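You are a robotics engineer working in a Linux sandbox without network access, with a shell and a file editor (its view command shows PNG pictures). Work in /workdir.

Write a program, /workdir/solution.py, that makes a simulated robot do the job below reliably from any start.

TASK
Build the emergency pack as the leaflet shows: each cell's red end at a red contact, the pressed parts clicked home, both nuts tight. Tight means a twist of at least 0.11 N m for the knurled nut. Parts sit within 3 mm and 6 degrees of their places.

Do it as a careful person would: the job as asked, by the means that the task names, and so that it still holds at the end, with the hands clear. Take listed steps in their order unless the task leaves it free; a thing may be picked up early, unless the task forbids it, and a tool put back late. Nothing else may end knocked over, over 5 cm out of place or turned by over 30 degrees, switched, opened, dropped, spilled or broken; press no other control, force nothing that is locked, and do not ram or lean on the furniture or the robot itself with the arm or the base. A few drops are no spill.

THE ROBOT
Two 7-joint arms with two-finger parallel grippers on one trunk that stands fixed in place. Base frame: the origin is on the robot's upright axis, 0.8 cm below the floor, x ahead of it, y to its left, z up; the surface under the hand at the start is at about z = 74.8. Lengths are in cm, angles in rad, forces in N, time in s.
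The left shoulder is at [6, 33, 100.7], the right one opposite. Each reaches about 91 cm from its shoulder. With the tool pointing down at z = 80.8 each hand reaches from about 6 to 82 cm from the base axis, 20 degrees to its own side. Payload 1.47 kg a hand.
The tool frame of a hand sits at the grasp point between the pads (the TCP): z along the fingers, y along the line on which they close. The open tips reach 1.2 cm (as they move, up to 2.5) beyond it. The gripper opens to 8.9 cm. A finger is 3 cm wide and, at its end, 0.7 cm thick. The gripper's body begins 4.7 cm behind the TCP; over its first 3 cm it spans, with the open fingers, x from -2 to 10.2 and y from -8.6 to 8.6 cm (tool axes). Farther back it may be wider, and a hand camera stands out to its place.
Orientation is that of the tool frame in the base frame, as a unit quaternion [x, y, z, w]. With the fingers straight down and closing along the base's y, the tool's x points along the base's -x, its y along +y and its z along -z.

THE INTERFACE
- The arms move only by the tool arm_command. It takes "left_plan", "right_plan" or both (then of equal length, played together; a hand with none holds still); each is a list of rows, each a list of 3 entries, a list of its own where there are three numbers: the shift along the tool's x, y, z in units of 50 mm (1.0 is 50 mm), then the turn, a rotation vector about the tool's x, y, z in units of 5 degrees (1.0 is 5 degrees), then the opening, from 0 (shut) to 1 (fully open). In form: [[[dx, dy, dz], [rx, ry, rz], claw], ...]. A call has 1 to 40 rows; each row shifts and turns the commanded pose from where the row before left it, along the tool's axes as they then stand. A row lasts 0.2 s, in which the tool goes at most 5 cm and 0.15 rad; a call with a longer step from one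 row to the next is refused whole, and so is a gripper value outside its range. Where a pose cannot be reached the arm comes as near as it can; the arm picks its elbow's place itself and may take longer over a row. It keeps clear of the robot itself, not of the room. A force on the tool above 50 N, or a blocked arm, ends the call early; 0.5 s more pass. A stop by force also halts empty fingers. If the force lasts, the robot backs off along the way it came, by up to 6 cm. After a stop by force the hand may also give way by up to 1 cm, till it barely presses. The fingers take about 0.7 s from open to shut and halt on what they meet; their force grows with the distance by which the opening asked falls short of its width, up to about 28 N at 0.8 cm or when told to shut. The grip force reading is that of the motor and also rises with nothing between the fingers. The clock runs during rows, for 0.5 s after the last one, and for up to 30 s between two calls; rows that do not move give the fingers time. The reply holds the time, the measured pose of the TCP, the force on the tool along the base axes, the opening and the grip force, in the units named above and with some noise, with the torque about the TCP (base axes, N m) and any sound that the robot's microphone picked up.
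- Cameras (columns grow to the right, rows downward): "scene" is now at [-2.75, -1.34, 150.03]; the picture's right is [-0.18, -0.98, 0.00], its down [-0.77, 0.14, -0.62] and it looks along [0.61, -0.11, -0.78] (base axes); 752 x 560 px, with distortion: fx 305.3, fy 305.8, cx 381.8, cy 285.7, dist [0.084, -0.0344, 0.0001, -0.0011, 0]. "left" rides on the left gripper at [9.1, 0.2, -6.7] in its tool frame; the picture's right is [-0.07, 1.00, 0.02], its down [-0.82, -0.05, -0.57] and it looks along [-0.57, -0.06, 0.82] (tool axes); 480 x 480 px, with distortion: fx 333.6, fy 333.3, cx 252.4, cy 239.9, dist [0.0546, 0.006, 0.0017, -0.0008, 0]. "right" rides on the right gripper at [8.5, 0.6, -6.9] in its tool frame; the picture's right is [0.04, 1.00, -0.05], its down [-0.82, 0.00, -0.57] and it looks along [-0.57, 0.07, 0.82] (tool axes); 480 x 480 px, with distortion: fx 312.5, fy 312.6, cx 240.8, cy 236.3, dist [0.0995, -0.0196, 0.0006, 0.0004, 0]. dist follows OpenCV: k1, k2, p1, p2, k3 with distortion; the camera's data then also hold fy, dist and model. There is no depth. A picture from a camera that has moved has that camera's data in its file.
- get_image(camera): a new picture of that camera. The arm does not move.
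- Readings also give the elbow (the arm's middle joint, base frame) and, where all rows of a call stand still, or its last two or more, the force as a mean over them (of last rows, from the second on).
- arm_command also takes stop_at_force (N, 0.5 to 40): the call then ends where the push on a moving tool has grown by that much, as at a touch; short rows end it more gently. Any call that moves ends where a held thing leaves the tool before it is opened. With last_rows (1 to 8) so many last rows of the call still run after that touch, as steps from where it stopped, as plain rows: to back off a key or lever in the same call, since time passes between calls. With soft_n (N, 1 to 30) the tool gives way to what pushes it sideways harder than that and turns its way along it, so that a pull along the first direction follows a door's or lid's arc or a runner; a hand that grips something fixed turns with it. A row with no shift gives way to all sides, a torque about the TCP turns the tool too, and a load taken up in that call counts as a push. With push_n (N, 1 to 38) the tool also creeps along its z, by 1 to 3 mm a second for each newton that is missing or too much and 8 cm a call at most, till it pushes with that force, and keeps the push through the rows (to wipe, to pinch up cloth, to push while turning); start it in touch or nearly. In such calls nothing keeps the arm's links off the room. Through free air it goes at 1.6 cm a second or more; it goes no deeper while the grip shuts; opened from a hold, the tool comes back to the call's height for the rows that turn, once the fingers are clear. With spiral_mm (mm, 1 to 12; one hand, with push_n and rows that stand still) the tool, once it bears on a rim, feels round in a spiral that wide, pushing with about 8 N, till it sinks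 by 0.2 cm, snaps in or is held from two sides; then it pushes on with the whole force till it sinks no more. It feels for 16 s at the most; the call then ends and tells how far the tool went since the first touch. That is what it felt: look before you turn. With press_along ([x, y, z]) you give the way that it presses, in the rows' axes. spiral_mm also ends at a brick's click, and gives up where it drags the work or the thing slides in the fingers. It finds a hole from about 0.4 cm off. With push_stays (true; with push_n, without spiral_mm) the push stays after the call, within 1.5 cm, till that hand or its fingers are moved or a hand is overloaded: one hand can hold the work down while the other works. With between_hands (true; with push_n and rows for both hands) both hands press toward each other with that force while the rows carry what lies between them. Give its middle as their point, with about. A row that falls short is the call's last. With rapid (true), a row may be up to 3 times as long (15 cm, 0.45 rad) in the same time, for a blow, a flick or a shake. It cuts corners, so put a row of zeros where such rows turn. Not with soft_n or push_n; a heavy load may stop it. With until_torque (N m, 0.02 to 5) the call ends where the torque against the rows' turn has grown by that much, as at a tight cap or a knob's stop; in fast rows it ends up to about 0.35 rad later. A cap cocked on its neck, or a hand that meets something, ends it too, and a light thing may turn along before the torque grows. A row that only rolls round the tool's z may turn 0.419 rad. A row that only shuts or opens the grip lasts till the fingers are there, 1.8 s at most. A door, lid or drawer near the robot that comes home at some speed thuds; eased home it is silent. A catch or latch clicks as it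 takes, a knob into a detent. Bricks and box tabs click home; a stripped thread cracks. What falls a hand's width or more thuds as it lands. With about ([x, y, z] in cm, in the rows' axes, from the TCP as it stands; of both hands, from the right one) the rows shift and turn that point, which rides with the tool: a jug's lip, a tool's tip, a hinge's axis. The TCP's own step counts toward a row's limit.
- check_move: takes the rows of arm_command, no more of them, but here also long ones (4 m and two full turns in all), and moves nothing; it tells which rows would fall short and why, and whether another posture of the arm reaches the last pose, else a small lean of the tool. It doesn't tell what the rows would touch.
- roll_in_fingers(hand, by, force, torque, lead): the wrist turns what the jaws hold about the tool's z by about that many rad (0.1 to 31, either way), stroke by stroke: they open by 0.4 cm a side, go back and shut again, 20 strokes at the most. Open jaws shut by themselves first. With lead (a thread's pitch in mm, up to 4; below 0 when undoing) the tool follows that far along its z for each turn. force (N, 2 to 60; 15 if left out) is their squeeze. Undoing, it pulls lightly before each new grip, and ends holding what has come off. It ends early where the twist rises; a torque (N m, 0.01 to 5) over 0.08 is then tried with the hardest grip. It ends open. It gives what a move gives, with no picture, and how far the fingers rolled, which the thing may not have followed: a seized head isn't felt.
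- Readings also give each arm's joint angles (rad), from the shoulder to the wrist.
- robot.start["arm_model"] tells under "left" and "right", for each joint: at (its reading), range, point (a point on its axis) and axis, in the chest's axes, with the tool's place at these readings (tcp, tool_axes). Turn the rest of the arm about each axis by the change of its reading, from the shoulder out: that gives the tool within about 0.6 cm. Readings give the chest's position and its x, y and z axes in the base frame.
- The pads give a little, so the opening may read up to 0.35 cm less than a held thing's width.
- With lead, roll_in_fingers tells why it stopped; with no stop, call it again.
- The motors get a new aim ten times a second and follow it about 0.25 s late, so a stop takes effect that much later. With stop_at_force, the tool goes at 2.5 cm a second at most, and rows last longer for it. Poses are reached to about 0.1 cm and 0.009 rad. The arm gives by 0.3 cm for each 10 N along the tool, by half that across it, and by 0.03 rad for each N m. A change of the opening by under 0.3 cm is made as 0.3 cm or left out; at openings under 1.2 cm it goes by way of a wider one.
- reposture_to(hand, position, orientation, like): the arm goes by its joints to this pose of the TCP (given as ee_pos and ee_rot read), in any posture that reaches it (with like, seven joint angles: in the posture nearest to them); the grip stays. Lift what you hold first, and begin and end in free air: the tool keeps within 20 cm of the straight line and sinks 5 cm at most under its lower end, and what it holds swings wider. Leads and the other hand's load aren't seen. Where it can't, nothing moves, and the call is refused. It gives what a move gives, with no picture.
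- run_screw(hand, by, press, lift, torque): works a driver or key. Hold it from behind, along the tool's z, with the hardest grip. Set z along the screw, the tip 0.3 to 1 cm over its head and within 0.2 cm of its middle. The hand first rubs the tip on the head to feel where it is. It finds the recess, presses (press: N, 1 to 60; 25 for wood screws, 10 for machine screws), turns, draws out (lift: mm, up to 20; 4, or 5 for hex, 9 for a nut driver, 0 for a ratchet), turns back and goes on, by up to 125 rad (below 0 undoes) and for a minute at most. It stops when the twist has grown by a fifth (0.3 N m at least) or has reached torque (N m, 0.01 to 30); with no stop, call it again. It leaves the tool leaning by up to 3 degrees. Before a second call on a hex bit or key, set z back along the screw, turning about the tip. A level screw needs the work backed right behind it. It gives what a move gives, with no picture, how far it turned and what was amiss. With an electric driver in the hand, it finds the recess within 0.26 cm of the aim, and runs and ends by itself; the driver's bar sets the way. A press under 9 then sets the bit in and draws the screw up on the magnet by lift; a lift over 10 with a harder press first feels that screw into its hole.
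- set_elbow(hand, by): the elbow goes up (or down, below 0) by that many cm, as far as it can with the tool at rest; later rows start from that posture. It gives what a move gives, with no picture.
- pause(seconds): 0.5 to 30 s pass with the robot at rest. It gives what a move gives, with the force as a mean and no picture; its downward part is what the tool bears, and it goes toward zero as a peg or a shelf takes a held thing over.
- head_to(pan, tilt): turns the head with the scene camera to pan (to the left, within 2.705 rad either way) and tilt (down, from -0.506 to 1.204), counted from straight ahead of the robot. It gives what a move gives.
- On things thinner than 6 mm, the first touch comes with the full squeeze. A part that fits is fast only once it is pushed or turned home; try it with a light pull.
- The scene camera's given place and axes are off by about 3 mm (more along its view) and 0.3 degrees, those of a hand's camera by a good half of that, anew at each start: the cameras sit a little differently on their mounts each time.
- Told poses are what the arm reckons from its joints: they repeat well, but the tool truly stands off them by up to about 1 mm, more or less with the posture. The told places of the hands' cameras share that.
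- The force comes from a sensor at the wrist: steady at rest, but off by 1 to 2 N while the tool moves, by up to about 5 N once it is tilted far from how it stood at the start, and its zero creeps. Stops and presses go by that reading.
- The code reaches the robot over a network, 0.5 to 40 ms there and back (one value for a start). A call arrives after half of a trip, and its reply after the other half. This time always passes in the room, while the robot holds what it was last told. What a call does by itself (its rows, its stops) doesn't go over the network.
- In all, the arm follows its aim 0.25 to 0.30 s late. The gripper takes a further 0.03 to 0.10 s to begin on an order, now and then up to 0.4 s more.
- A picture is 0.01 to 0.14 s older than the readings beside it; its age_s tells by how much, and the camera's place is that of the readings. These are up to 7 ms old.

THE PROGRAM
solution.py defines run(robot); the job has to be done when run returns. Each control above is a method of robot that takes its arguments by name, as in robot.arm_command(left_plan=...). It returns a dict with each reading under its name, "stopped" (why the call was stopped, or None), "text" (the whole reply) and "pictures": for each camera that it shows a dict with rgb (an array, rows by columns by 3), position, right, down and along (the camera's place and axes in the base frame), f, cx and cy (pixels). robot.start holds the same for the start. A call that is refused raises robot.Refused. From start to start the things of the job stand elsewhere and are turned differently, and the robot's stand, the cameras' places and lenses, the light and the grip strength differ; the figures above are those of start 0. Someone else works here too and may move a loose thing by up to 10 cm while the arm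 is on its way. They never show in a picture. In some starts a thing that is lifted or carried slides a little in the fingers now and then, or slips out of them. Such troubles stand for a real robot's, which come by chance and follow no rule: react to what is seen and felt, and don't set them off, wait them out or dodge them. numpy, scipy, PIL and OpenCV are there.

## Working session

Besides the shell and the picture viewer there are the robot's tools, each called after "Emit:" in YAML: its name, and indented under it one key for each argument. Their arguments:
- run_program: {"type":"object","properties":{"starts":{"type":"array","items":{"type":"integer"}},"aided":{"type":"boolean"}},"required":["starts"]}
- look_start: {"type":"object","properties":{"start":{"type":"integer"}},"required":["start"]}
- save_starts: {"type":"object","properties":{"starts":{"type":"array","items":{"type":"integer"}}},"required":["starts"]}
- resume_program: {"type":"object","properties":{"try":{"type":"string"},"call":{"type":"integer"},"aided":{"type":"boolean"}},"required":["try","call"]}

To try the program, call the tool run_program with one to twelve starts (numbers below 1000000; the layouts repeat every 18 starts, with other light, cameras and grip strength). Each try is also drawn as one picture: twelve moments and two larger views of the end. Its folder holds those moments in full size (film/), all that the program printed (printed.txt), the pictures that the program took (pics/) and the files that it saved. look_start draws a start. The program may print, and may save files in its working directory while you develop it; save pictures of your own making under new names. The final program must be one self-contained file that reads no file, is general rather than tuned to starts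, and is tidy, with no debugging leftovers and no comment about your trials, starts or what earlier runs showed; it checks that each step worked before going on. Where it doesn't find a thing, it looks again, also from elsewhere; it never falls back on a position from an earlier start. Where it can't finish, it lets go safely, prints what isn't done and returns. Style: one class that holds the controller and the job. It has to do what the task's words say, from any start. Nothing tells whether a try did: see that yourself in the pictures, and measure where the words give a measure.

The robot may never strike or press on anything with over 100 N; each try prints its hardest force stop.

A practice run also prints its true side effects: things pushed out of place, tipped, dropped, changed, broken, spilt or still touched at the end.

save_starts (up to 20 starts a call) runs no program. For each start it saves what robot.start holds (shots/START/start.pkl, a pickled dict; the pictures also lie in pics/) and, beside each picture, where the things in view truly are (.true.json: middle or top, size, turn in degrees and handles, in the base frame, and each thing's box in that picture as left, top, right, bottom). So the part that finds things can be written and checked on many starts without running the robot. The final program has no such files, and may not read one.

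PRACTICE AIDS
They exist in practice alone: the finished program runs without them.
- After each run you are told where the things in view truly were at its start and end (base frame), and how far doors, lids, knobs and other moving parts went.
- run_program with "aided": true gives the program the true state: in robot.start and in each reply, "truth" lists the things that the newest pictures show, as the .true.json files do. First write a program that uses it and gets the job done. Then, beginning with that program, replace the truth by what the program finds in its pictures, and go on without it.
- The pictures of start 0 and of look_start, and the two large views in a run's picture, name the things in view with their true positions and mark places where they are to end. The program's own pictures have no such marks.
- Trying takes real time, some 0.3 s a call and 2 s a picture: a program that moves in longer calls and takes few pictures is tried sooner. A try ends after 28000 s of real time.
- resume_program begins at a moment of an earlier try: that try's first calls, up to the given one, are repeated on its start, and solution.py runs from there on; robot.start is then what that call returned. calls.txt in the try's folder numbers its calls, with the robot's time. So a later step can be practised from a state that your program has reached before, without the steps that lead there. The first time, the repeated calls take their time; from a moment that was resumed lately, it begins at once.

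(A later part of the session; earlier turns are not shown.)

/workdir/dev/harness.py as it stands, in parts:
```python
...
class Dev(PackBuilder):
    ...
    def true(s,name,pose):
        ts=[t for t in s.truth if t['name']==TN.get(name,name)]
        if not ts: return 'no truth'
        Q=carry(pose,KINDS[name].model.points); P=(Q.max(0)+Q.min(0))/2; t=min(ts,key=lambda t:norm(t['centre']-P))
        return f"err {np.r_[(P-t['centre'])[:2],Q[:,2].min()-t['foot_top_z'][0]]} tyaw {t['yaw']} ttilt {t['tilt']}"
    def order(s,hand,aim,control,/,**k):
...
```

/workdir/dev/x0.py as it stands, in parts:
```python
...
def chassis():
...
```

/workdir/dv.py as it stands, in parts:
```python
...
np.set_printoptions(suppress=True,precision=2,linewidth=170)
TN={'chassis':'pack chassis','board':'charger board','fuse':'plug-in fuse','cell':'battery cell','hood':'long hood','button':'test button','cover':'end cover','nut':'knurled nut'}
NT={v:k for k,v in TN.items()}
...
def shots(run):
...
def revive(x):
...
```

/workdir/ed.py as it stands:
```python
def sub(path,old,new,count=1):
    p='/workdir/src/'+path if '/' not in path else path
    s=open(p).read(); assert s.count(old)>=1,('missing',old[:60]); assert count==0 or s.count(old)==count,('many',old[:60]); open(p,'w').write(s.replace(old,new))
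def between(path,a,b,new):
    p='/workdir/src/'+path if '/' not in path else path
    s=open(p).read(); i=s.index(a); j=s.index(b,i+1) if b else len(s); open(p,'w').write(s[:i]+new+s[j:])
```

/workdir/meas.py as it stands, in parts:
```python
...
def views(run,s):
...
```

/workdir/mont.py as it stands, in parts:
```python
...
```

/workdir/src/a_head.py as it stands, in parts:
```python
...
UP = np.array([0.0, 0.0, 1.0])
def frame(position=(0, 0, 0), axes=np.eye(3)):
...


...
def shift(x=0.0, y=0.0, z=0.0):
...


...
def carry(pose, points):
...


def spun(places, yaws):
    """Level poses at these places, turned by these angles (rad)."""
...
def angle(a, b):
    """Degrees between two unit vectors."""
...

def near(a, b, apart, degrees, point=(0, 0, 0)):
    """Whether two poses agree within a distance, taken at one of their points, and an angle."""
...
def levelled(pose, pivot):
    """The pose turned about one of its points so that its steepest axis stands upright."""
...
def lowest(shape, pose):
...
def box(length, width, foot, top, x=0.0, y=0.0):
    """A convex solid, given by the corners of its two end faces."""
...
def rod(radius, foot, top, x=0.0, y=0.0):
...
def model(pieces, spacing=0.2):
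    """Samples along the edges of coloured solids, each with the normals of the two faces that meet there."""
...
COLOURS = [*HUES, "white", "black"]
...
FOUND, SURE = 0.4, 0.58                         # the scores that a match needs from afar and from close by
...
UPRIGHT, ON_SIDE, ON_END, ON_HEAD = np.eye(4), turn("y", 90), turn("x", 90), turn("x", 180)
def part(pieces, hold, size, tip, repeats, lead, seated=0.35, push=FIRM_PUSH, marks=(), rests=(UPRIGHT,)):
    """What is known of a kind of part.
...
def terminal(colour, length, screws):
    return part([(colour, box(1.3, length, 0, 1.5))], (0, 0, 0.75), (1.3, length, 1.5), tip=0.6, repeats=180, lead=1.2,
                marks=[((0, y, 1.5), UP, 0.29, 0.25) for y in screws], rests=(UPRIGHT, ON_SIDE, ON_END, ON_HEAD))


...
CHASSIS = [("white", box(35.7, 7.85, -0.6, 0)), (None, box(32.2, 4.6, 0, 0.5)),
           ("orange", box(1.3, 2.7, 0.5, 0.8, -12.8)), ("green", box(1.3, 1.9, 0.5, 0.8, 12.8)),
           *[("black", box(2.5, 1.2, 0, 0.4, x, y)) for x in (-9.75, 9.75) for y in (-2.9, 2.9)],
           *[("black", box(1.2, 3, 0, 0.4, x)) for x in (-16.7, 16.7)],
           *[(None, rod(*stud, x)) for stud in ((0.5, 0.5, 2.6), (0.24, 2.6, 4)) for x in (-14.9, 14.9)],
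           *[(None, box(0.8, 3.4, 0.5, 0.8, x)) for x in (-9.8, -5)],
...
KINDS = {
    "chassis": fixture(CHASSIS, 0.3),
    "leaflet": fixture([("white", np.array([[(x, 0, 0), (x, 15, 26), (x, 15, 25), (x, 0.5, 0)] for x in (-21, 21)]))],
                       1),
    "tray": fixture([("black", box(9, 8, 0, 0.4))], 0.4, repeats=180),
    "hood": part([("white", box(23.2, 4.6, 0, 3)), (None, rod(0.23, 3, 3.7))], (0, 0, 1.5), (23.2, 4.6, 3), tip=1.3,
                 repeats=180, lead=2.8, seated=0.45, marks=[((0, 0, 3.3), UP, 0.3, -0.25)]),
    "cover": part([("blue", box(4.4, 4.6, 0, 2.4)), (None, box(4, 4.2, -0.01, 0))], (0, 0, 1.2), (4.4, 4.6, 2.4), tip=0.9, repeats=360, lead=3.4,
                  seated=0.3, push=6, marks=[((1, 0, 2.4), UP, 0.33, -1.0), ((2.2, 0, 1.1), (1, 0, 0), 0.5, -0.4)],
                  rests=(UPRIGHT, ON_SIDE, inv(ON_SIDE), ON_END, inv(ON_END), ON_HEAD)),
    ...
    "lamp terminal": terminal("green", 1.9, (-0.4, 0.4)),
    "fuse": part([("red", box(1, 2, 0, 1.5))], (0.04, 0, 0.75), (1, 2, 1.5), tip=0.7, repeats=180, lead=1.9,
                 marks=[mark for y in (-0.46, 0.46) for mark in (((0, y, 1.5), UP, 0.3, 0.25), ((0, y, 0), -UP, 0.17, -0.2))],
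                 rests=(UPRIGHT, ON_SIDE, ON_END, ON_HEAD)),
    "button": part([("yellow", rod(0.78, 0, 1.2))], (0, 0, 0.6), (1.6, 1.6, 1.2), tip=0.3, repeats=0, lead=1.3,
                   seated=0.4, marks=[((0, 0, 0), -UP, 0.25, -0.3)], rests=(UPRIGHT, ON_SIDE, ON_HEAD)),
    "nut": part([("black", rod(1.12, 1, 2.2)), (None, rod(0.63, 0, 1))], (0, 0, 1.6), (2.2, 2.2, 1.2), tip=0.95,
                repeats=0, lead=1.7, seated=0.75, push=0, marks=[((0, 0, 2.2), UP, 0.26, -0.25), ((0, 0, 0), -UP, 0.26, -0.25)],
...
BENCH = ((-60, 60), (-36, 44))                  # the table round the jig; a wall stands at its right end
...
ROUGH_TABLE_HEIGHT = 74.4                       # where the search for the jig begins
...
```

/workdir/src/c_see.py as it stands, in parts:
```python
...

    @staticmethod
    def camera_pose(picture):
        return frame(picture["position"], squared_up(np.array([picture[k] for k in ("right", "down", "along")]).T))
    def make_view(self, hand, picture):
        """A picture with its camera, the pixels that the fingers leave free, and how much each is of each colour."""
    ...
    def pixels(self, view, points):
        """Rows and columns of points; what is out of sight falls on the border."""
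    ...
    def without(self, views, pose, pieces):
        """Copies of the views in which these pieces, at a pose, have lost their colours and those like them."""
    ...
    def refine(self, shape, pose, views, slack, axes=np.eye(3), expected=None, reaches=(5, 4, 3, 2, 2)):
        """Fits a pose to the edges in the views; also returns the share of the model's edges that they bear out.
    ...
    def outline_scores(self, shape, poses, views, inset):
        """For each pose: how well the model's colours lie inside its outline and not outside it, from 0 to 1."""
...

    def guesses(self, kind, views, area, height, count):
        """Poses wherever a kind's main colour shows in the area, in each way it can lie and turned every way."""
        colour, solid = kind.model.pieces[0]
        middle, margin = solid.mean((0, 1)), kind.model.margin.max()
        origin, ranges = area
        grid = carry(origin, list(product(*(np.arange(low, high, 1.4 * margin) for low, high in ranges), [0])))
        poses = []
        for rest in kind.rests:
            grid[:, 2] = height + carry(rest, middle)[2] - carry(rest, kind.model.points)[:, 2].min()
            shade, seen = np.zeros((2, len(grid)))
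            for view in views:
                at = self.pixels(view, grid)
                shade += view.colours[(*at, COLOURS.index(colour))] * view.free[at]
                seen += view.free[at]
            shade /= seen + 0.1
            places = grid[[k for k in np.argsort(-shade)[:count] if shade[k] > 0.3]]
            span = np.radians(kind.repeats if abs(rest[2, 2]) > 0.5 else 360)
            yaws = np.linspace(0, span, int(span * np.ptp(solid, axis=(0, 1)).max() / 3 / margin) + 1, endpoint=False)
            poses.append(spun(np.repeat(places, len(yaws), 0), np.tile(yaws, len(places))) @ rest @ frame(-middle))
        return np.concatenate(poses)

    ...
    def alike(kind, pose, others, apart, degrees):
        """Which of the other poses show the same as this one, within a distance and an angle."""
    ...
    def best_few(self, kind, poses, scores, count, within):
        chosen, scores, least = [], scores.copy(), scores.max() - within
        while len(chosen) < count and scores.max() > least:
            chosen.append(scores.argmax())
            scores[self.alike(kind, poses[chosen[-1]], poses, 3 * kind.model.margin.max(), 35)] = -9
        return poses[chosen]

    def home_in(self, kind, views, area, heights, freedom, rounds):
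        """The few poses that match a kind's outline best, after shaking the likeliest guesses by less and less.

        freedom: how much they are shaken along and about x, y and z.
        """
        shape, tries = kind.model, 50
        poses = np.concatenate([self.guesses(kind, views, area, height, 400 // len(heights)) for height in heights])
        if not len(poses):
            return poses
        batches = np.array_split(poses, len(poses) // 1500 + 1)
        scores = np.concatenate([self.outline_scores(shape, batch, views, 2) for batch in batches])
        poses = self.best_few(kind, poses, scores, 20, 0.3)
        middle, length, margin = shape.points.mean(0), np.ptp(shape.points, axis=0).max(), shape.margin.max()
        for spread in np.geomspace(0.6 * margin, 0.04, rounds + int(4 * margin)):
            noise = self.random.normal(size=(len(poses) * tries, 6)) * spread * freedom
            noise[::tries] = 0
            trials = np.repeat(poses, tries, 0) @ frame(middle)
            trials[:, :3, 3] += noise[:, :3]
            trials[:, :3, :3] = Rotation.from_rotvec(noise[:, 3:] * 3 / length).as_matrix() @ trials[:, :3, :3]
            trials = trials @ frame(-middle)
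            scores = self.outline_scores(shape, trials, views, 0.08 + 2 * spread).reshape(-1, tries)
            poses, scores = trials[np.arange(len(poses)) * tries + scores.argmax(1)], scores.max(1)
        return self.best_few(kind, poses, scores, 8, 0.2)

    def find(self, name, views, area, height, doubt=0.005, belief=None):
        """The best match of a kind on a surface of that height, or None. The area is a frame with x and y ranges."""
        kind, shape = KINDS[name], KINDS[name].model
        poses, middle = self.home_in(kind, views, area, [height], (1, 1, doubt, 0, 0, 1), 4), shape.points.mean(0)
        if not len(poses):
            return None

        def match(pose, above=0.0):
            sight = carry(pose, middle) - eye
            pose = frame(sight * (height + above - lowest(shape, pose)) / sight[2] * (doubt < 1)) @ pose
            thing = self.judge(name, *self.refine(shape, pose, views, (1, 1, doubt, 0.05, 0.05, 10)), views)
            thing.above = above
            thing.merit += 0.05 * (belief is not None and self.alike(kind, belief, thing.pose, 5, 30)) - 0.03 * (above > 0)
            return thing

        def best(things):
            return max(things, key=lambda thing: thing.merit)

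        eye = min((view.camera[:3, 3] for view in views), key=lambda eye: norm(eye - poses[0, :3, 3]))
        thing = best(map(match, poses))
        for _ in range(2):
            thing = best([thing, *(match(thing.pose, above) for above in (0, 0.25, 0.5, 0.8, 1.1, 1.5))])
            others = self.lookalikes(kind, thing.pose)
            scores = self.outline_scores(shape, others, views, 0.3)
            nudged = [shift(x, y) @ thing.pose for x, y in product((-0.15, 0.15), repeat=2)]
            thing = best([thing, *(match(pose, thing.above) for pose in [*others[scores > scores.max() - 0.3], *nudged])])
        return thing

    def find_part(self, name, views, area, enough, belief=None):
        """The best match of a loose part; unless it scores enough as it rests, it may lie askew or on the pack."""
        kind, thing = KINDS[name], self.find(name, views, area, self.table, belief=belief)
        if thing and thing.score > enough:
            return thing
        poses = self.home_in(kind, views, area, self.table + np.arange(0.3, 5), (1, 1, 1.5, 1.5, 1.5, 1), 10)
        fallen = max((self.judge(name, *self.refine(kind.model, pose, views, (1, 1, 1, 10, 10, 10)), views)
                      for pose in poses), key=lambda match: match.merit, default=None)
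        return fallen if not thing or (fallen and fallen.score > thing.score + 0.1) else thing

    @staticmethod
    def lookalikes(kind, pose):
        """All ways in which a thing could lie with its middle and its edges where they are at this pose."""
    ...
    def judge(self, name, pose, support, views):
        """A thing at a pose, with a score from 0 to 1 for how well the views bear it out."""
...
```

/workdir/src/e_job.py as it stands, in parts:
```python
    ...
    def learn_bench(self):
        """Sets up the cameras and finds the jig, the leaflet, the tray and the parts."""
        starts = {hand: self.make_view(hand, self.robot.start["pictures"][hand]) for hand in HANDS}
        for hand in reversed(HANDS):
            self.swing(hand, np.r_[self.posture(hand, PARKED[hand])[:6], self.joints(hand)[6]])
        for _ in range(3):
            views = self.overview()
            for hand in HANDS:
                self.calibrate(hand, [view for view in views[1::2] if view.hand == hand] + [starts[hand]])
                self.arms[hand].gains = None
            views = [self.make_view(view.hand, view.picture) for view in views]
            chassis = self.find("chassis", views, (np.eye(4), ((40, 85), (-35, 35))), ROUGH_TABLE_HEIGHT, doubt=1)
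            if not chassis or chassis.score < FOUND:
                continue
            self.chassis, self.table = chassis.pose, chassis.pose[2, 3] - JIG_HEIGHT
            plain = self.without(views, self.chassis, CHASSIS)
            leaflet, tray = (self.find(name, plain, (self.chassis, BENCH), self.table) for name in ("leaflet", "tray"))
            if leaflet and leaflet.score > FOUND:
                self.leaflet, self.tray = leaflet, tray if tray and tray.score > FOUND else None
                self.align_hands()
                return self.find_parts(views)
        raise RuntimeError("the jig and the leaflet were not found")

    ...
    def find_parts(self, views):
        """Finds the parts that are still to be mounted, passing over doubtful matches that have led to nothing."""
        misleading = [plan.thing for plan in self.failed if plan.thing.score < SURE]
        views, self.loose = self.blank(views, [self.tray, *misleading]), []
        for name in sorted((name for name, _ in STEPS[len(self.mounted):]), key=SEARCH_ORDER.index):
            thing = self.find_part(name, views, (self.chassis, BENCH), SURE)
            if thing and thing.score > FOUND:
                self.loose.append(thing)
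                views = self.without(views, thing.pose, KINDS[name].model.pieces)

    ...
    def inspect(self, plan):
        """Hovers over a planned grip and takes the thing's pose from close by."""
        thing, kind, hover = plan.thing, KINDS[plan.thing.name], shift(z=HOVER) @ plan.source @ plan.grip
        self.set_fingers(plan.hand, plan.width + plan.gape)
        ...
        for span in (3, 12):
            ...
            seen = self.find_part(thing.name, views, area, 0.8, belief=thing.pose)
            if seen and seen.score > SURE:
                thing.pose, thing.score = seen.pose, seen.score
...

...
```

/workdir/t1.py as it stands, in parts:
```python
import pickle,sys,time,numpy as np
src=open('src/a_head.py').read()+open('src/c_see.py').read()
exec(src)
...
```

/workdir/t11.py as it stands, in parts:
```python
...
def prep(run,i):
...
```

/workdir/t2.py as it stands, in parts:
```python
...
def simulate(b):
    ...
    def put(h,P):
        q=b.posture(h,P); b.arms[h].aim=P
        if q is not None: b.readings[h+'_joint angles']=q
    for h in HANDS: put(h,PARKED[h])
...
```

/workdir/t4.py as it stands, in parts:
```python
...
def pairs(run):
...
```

View /workdir/v/a.png

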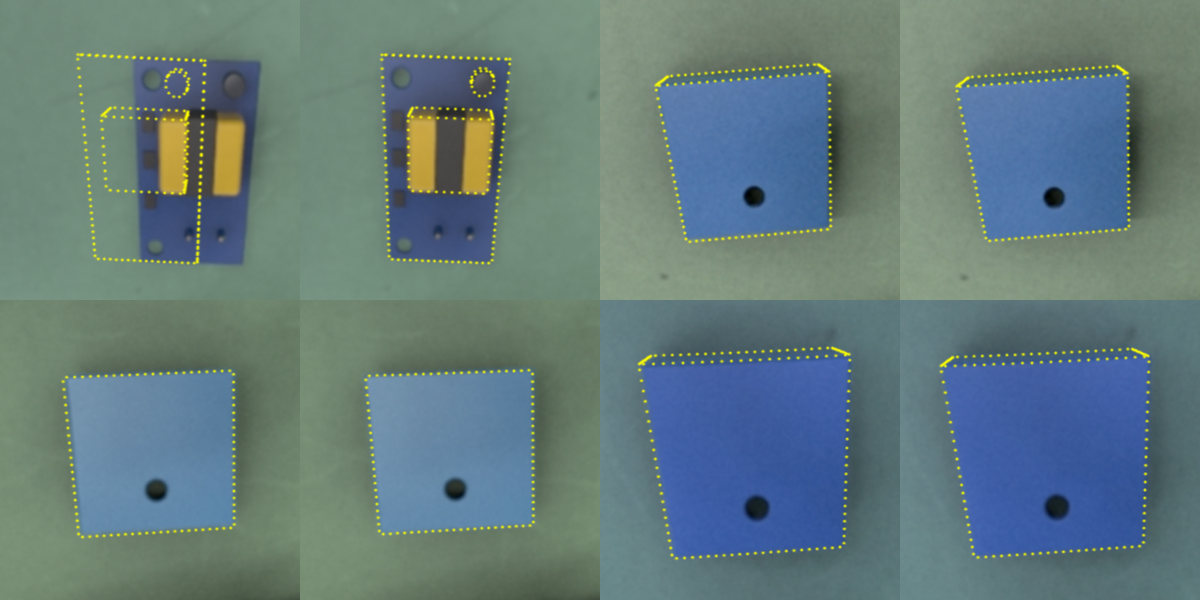

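```bash
cd /workdir && python3 - <<'E'
from ed import *
between('c_see.py','    def guesses(','    @staticmethod\n    def alike','''    def guesses(self, kind, rest, views, area, heights):
        """The likeliest poses, with their scores, of those in one rest wherever a kind's main colour shows."""
        (colour, solid), margin, (origin, ranges) = kind.model.pieces[0], kind.model.margin.max(), area
        middle = solid.mean((0, 1))
        grid = np.stack(np.meshgrid(*(np.arange(*span, 1.4 * margin) for span in ranges), heights), -1).reshape(-1, 3)
        grid = carry(origin, grid) + UP * (carry(rest, middle)[2] - lowest(kind.model, rest) - origin[2, 3])
        shade, seen = np.zeros((2, len(grid)))
        for view in views:
            at = self.pixels(view, grid)
            shade += view.colours[(*at, COLOURS.index(colour))] * view.free[at]
            seen += view.free[at]
        shade /= seen + 0.1
        places = grid[[k for k in np.argsort(-shade)[:400] if shade[k] > 0.3] or [0]]
        span = np.radians(kind.repeats if abs(rest[2, 2]) > 0.5 else 360)
        yaws = np.linspace(0, span, int(span * np.ptp(solid, axis=(0, 1)).max() / 3 / margin) + 1, endpoint=False)
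        poses = spun(np.repeat(places, len(yaws), 0), np.tile(yaws, len(places))) @ rest @ frame(-middle)
        batches = np.array_split(poses, len(poses) // 1500 + 1)
        scores = np.concatenate([self.outline_scores(kind.model, batch, views, 2) for batch in batches])
        return self.best_few(kind, poses, scores, 24 if rest is UPRIGHT else 8, 0.3)

''')
sub('c_see.py','"""The likeliest poses, with their scores, of those in one rest wherever a kind\'s main colour shows."""','"""The likeliest poses in one way of resting, from among those wherever a kind\'s main colour shows."""')
between('c_see.py','        poses = np.concatenate([self.guesses(','        middle, length, margin','''        poses = np.concatenate([self.guesses(kind, rest, views, area, heights) for rest in kind.rests])
''')
sub('c_see.py',"poses, 3 * kind.model.margin.max(), 35)","poses, 2.2 * kind.model.margin.max(), 35)")
between('c_see.py','    def find(self','    @staticmethod\n    def lookalikes','''    def find(self, name, views, area, height, doubt=0.005, belief=None):
        """The best match of a kind on a surface of that height. The area is a level frame with x and y ranges."""
        poses = self.home_in(KINDS[name], views, area, [height], (1, 1, doubt, 0, 0, 1), 4)
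        return self.settle(name, poses, views, height, doubt, belief)

    def settle(self, name, poses, views, height, doubt, belief):
        """The best match among these poses and those that look like them, also lying a little higher."""
        kind, shape = KINDS[name], KINDS[name].model
        middle = shape.points.mean(0)
        eye = min((view.camera[:3, 3] for view in views), key=lambda eye: norm(eye - poses[0][:3, 3]))

        def match(pose, above=0.0):
            sight = carry(pose, middle) - eye
            pose = frame(sight * (height + above - lowest(shape, pose)) / sight[2] * (doubt < 1)) @ pose
            thing = self.judge(name, *self.refine(shape, pose, views, (1, 1, doubt, 0.05, 0.05, 10)), views)
            believed = belief is not None and self.alike(kind, belief, thing.pose, 5, 30)
            thing.above, thing.merit = above, thing.merit + 0.05 * believed - 0.03 * (above > 0)
            return thing

        def best(things):
            return max(things, key=lambda thing: thing.merit)

        thing = best(map(match, poses))
        for _ in range(2):
            thing = best([thing, *(match(thing.pose, above) for above in (0, 0.25, 0.5, 0.8, 1.1, 1.5))])
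            others = self.lookalikes(kind, thing.pose)
            scores = self.outline_scores(shape, others, views, 0.3)
            others = [*others[scores > scores.max() - 0.3],
                      *(shift(x, y) @ thing.pose for x, y in product((-0.15, 0.15), repeat=2))]
            thing = best([thing, *(match(pose, thing.above) for pose in others)])
        return thing

    def find_part(self, name, views, area, enough, belief=None):
        """The best match of a loose part; unless it scores enough as it rests, it may lie askew or on the pack."""
        kind, thing = KINDS[name], self.find(name, views, area, self.table, belief=belief)
        if thing.score > enough:
            return thing
        poses = self.home_in(kind, views, area, self.table + np.arange(0.3, 5), (1, 1, 1.5, 1.5, 1.5, 1), 10)
        fallen = max((self.judge(name, *self.refine(kind.model, pose, views, (1, 1, 1, 10, 10, 10)), views)
                      for pose in poses), key=lambda match: match.merit)
        level = levelled(fallen.pose, kind.hold)
        if near(level, fallen.pose, 1, 4) and lowest(kind.model, level) < self.table + 1.6:
            return max(thing, self.settle(name, [level], views, self.table, 0.005, belief), key=lambda match: match.merit)
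        return fallen if fallen.score > thing.score + 0.1 else thing

''')
sub('e_job.py',"if not chassis or chassis.score < FOUND","if chassis.score < FOUND")
sub('e_job.py',"if leaflet and leaflet.score > FOUND","if leaflet.score > FOUND")
sub('e_job.py',"tray if tray and tray.score > FOUND","tray if tray.score > FOUND")
sub('e_job.py',"if thing and thing.score > FOUND","if thing.score > FOUND")
sub('e_job.py',"if seen and seen.score > SURE","if seen.score > SURE")
E
cat > t12.py <<'E'
from t11 import *
import dv
cases=[]
for run in ['017_start%d'%s for s in (36,42,44,45,46,47,49)]:
    for i in pairs(run):
        if shots(run)[i]['what']=='inspect cover':
            x,b,name,Vs,th,area=prep(run,i); r=b.find(name,Vs,area,b.table,belief=th.pose)
            if r.score>.7 and r.pose[2,2]>.9: cases.append((b,Vs,r.pose))
print(len(cases),[ (t['size'],t['foot_top_z']) for t in x['truth'] if t['name']=='end cover'])
for L,W,H in [(4.4,4.6,2.4),(4.35,4.6,2.4),(4.3,4.6,2.4),(4.35,4.55,2.4),(4.3,4.55,2.4),(4.35,4.5,2.4),(4.35,4.55,2.35),(4.35,4.6,2.3),(4.4,4.6,2.3)]:
    M=model([("blue", box(L,W,0,H))]); print(L,W,H,np.mean([b.refine(M,P,Vs,(1,1,.005,.05,.05,10))[1] for b,Vs,P in cases]).round(3))
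E
python3 t12.py
```

```text
18 [([4.4, 4.6, 2.4], [74.7, 77.1]), ([4.4, 4.6, 2.4], [75.8, 78.2])]
4.4 4.6 2.4 0.746
4.35 4.6 2.4 0.825
4.3 4.6 2.4 0.769
4.35 4.55 2.4 0.895
4.3 4.55 2.4 0.842
4.35 4.5 2.4 0.873
4.35 4.55 2.35 0.897
4.35 4.6 2.3 0.836
4.4 4.6 2.3 0.859
```

```bash
cd /workdir && python3 - <<'E'
from ed import *
sub('a_head.py','''    "cover": part([("blue", box(4.4, 4.6, 0, 2.4)), (None, box(4, 4.2, -0.01, 0))], (0, 0, 1.2), (4.4, 4.6, 2.4), tip=0.9, repeats=360, lead=3.4,
                  seated=0.3, push=6, marks=''','''    "cover": part([("blue", box(4.35, 4.54, 0, 2.38)), (None, box(4, 4.2, -0.01, 0))], (0, 0, 1.2), (4.4, 4.6, 2.4),
                  tip=0.9, repeats=360, lead=3.4, seated=0.3, push=6,
                  marks=''')
E
cat > t12.py <<'E'
from t11 import *
from scipy.optimize import minimize
cases={}
for run in ['017_start%d'%s for s in (36,42,44,45,46,47,49)]:
    for i in pairs(run):
        if shots(run)[i]['what'][8:] in ('hood','board','nut','button','fuse','mains terminal','lamp terminal'):
            x,b,name,Vs,th,area=prep(run,i); r=b.find_part(name,Vs,area,.8,belief=th.pose)
            if r.score<.7: print(run,i,name,round(r.score,2))
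            if r.score>.7 and r.pose[2,2]>.9: cases.setdefault(name,[]).append((b,Vs,r.pose))
for name,cs in cases.items():
    def f(s):
        M=model([(c,so*s) for c,so in KINDS[name].model.pieces]); return np.mean([b.refine(M,P,Vs,(1,1,.005,.05,.05,10))[1] for b,Vs,P in cs[:12]])
    size=np.ptp(KINDS[name].model.points,axis=0); s=np.ones(3); f0=best=f(s)
    for _ in range(3):
        for k in ([[0],[1],[2]] if KINDS[name].repeats else [[0,1],[2]]):
            for d in (-.025,.025):
                t=s.copy(); t[k]+=d/size[k]; v=f(t)
                if v>best+.002: best,s=v,t
    print(name,len(cs),size,size*s,'%.3f -> %.3f'%(f0,best))
E
python3 t12.py
```

```text
017_start36 56 mains terminal 0.01
017_start42 17 fuse 0.43
017_start46 13 board 0.5
017_start49 19 fuse 0.03
board 9 [5.8  3.4  1.62] [5.78 3.4  1.62] 0.885 -> 0.888
fuse 11 [1.  2.  1.5] [0.97 1.98 1.47] 0.886 -> 0.930
mains terminal 15 [1.3 2.7 1.5] [1.3 2.7 1.5] 0.954 -> 0.954
lamp terminal 13 [1.3 1.9 1.5] [1.27 1.87 1.45] 0.854 -> 0.936
hood 9 [23.2  4.6  3.7] [23.2   4.57  3.7 ] 0.910 -> 0.943
button 10 [1.56 1.56 1.2 ] [1.56 1.56 1.15] 0.898 -> 0.911
nut 20 [2.24 2.24 2.2 ] [2.27 2.27 2.15] 0.819 -> 0.835
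```

```bash
cd /workdir && python3 - <<'E'
from ed import *
sub('a_head.py','box(1, 2, 0, 1.5))]','box(0.97, 1.98, 0, 1.47))]')
sub('a_head.py','box(1.3, length, 0, 1.5)','box(1.28, length - 0.02, 0, 1.47)')
sub('a_head.py','box(23.2, 4.6, 0, 3)','box(23.2, 4.57, 0, 3)')
sub('a_head.py','rod(0.78, 0, 1.2)','rod(0.78, 0, 1.17)')
sub('a_head.py','rod(1.12, 1, 2.2)','rod(1.13, 1, 2.17)')
E
cat > t1.py <<'E'
# replay of the survey
from dv import *
for run in sys.argv[1:]:
    S=shots(run); b=revive(S[min(10,len(S)-1)]); t0=time.time(); views=[]
    for x in S[:6]: b.readings=x['state']['readings']; views.append(b.make_view(x['hand'],x['pic']))
    c=b.find("chassis", views, (np.eye(4), ((40, 85), (-35, 35))), ROUGH_TABLE_HEIGHT, doubt=1)
    plain=b.without(views,b.chassis,CHASSIS); L,T=(b.find(n,plain,(b.chassis,BENCH),b.table) for n in ('leaflet','tray'))
    b.find_parts(views); tr=[t for x in S[:6] for t in x['truth']]; out=[]
    for th in b.loose:
        Q=carry(th.pose,KINDS[th.name].model.points); P=(Q.max(0)+Q.min(0))/2; t=min([t for t in tr if t['name']==TN.get(th.name,th.name)],key=lambda t:norm(t['centre']-P))
        e=norm(P-t['centre']); tl=angle(th.pose[:3,2],UP)
        if e>.8 or th.score<.62 or (abs(tl-t['tilt'])>10 and th.name!='cell'): out.append(f"{th.name[:4]} sc{th.score:.2f} e{e:.1f} t{tl:.0f}")
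    print(run,len(b.loose),'%.0fs'%(time.time()-t0),'ch %.2f %.1f leaf %.2f %.1f tray %.2f %.1f'%(c.score,norm((c.pose-b.chassis)[:3]),L.score,norm((L.pose-b.leaflet.pose)[:3]),T.score,norm((T.pose-b.tray.pose)[:3,3]) if b.tray else -1),*out,flush=True)
E
export OMP_NUM_THREADS=1; (python3 t1.py 017_start{36,39,40,41,42,44} 016_start{1,2} > /tmp/a.txt 2>&1 &  python3 t1.py 017_start{45,46,47,49,50,51} 016_start{11,12} > /tmp/b.txt 2>&1; wait; cat /tmp/a.txt /tmp/b.txt)
(python3 t2.py "range(0,9)" > /tmp/a.txt 2>&1 &  python3 t2.py "[*range(9,18),23]" > /tmp/b.txt 2>&1; wait; cat /tmp/a.txt /tmp/b.txt | sed 's/\[11t*,11t*\]//g' | cut -c1-170)
```

```text
017_start36 12 21s ch 0.75 0.2 leaf 0.73 0.2 tray 0.94 0.2
017_start39 12 29s ch 0.78 0.1 leaf 0.47 6.1 tray 0.94 0.0 boar sc0.58 e3.9 t18
017_start40 12 28s ch 0.76 0.2 leaf 0.79 0.1 tray 0.85 0.1
017_start41 12 24s ch 0.73 0.1 leaf 0.65 0.1 tray 0.96 0.0
017_start42 12 20s ch 0.86 0.1 leaf 0.88 0.1 tray 0.99 0.1 cove sc0.63 e1.6 t90
017_start44 12 21s ch 0.80 0.2 leaf 0.83 1.8 tray 0.92 0.2
016_start1 12 23s ch 0.87 0.1 leaf 0.88 0.1 tray 0.81 0.0 cove sc0.74 e1.4 t90
016_start2 12 26s ch 0.87 0.2 leaf 0.86 0.2 tray 0.97 0.1
017_start45 12 28s ch 0.92 0.2 leaf 0.87 0.0 tray 0.94 0.0 boar sc0.46 e1.4 t0
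017_start46 12 19s ch 0.90 0.1 leaf 0.81 0.2 tray 0.96 0.1
017_start47 12 20s ch 0.82 0.2 leaf 0.80 0.1 tray 0.90 0.1
017_start49 12 22s ch 0.73 0.2 leaf 0.78 0.5 tray 0.89 0.1 cove sc0.83 e1.2 t0 main sc0.92 e1.5 t0 lamp sc0.90 e1.3 t0
017_start50 12 22s ch 0.78 0.1 leaf 0.91 0.1 tray 0.86 0.0
017_start51 12 27s ch 0.86 0.1 leaf 0.85 0.0 tray 0.89 0.0 boar sc0.61 e0.2 t138 main sc0.97 e1.1 t0
016_start11 12 28s ch 0.74 0.2 leaf 0.72 0.0 tray 0.90 0.0 main sc0.77 e1.5 t115
016_start12 12 26s ch 0.74 0.1 leaf 0.79 0.1 tray 0.95 0.1 cove sc0.70 e0.9 t0
0 4s True fuse:R(0,-10)R cell:L(0,0)R
1 7s True fuse:L(0,-10)L cell:L(22,54)R main:R(0,0)L lamp:R(0,22)R cove:R(0,0)L
2 6s True fuse:L(0,-10)L main:L(0,45)L lamp:R(0,0)R
3 7s True boar:L(0,22)L fuse:L(0,-10)L cell:L(0,45)L main:R(0,0)L lamp:L(0,0)R butt:R(8,0)L nut:L(22,22)L
4 6s True fuse:L(0,-10)L main:R(0,0)L lamp:R(0,-10)R hood:L(0,22)R
5 8s True fuse:R(0,-10)R cell:L(0,0)R lamp:R(0,-22)R butt:L(8,-22)R nut:R(22,0)L
6 6s True fuse:L(0,-10)L main:L(38,-22)L hood:L(0,-10)L cove:R(0,10)L nut:R(8,0)L
7 3s True fuse:R(0,-10)L main:R(0,0)L
8 6s True fuse:L(0,-10)L cell:L(0,-22)R cell:L(0,0)R lamp:Rn hood:L(0,-10)L butt:R(15,-10)R nut:R(38,0)L
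9 5s True fuse:R(0,22)R(0,-10)L main:R(0,0)L lamp:L(0,22)R nut:R(8,0)L
10 7s True boar:R(0,0)L fuse:R(0,0)L(0,-10)L cell:L(0,22)L lamp:R(0,-10)R nut:R(38,-22)L
11 7s True fuse:R(0,-10)L cell:L(0,0)R main:R(38,62)L lamp:L(0,0)R cove:R(0,0)L nut:R(22,0)L
12 5s True fuse:L(0,62)L cell:L(0,0)R cell:L(0,10)R
13 4s True fuse:L(0,-10)R cell:L(0,0)R main:R(0,0)L
14 5s True fuse:L(0,-10)L lamp:R(15,-22)R nut:R(45,0)L
15 4s True fuse:L(0,-10)L main:L(0,22)L
16 5s True fuse:Rn(0,-10)L main:R(0,0)L lamp:R(0,-22)R nut:L(30,-10)L
17 6s True fuse:L(0,-10)L cell:L(0,0)R main:R(0,0)L lamp:L(0,0)R cove:R(0,0)L nut:R(8,-10)L nut:R(0,-10)R
23 7s True fuse:R(0,-10)L lamp:R(0,-22)R butt:L(0,-10)L nut:R(30,10)L
```

```bash
cd /workdir && ls && wc -l src/*.py && cat mk.sh
```

```text
__pycache__
c1.py
c2.py
cam.py
dev
dv.py
ed.py
fing.py
g1.py
g2.py
g3.py
meas.py
mk.sh
mont.py
pics
pr.sh
runs
shots
sm.py
solution.py
src
src_017
start0
t1.py
t10.py
t11.py
t12.py
t2.py
t3.py
t4.py
t5.py
t6.py
t7.py
t8.py
t9.py
tools_truth.py
v
vis.py
  300 src/a_head.py
  197 src/b_move.py
  329 src/c_see.py
  139 src/d_plan.py
  323 src/e_job.py
 1288 total
#!/bin/bash
cd /workdir; cat src/[a-z]_*.py > solution.py
for h in "$@"; do cat dev/$h.py >> solution.py; done
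python3 -c "import ast;ast.parse(open('solution.py').read())" && wc -l solution.py
```

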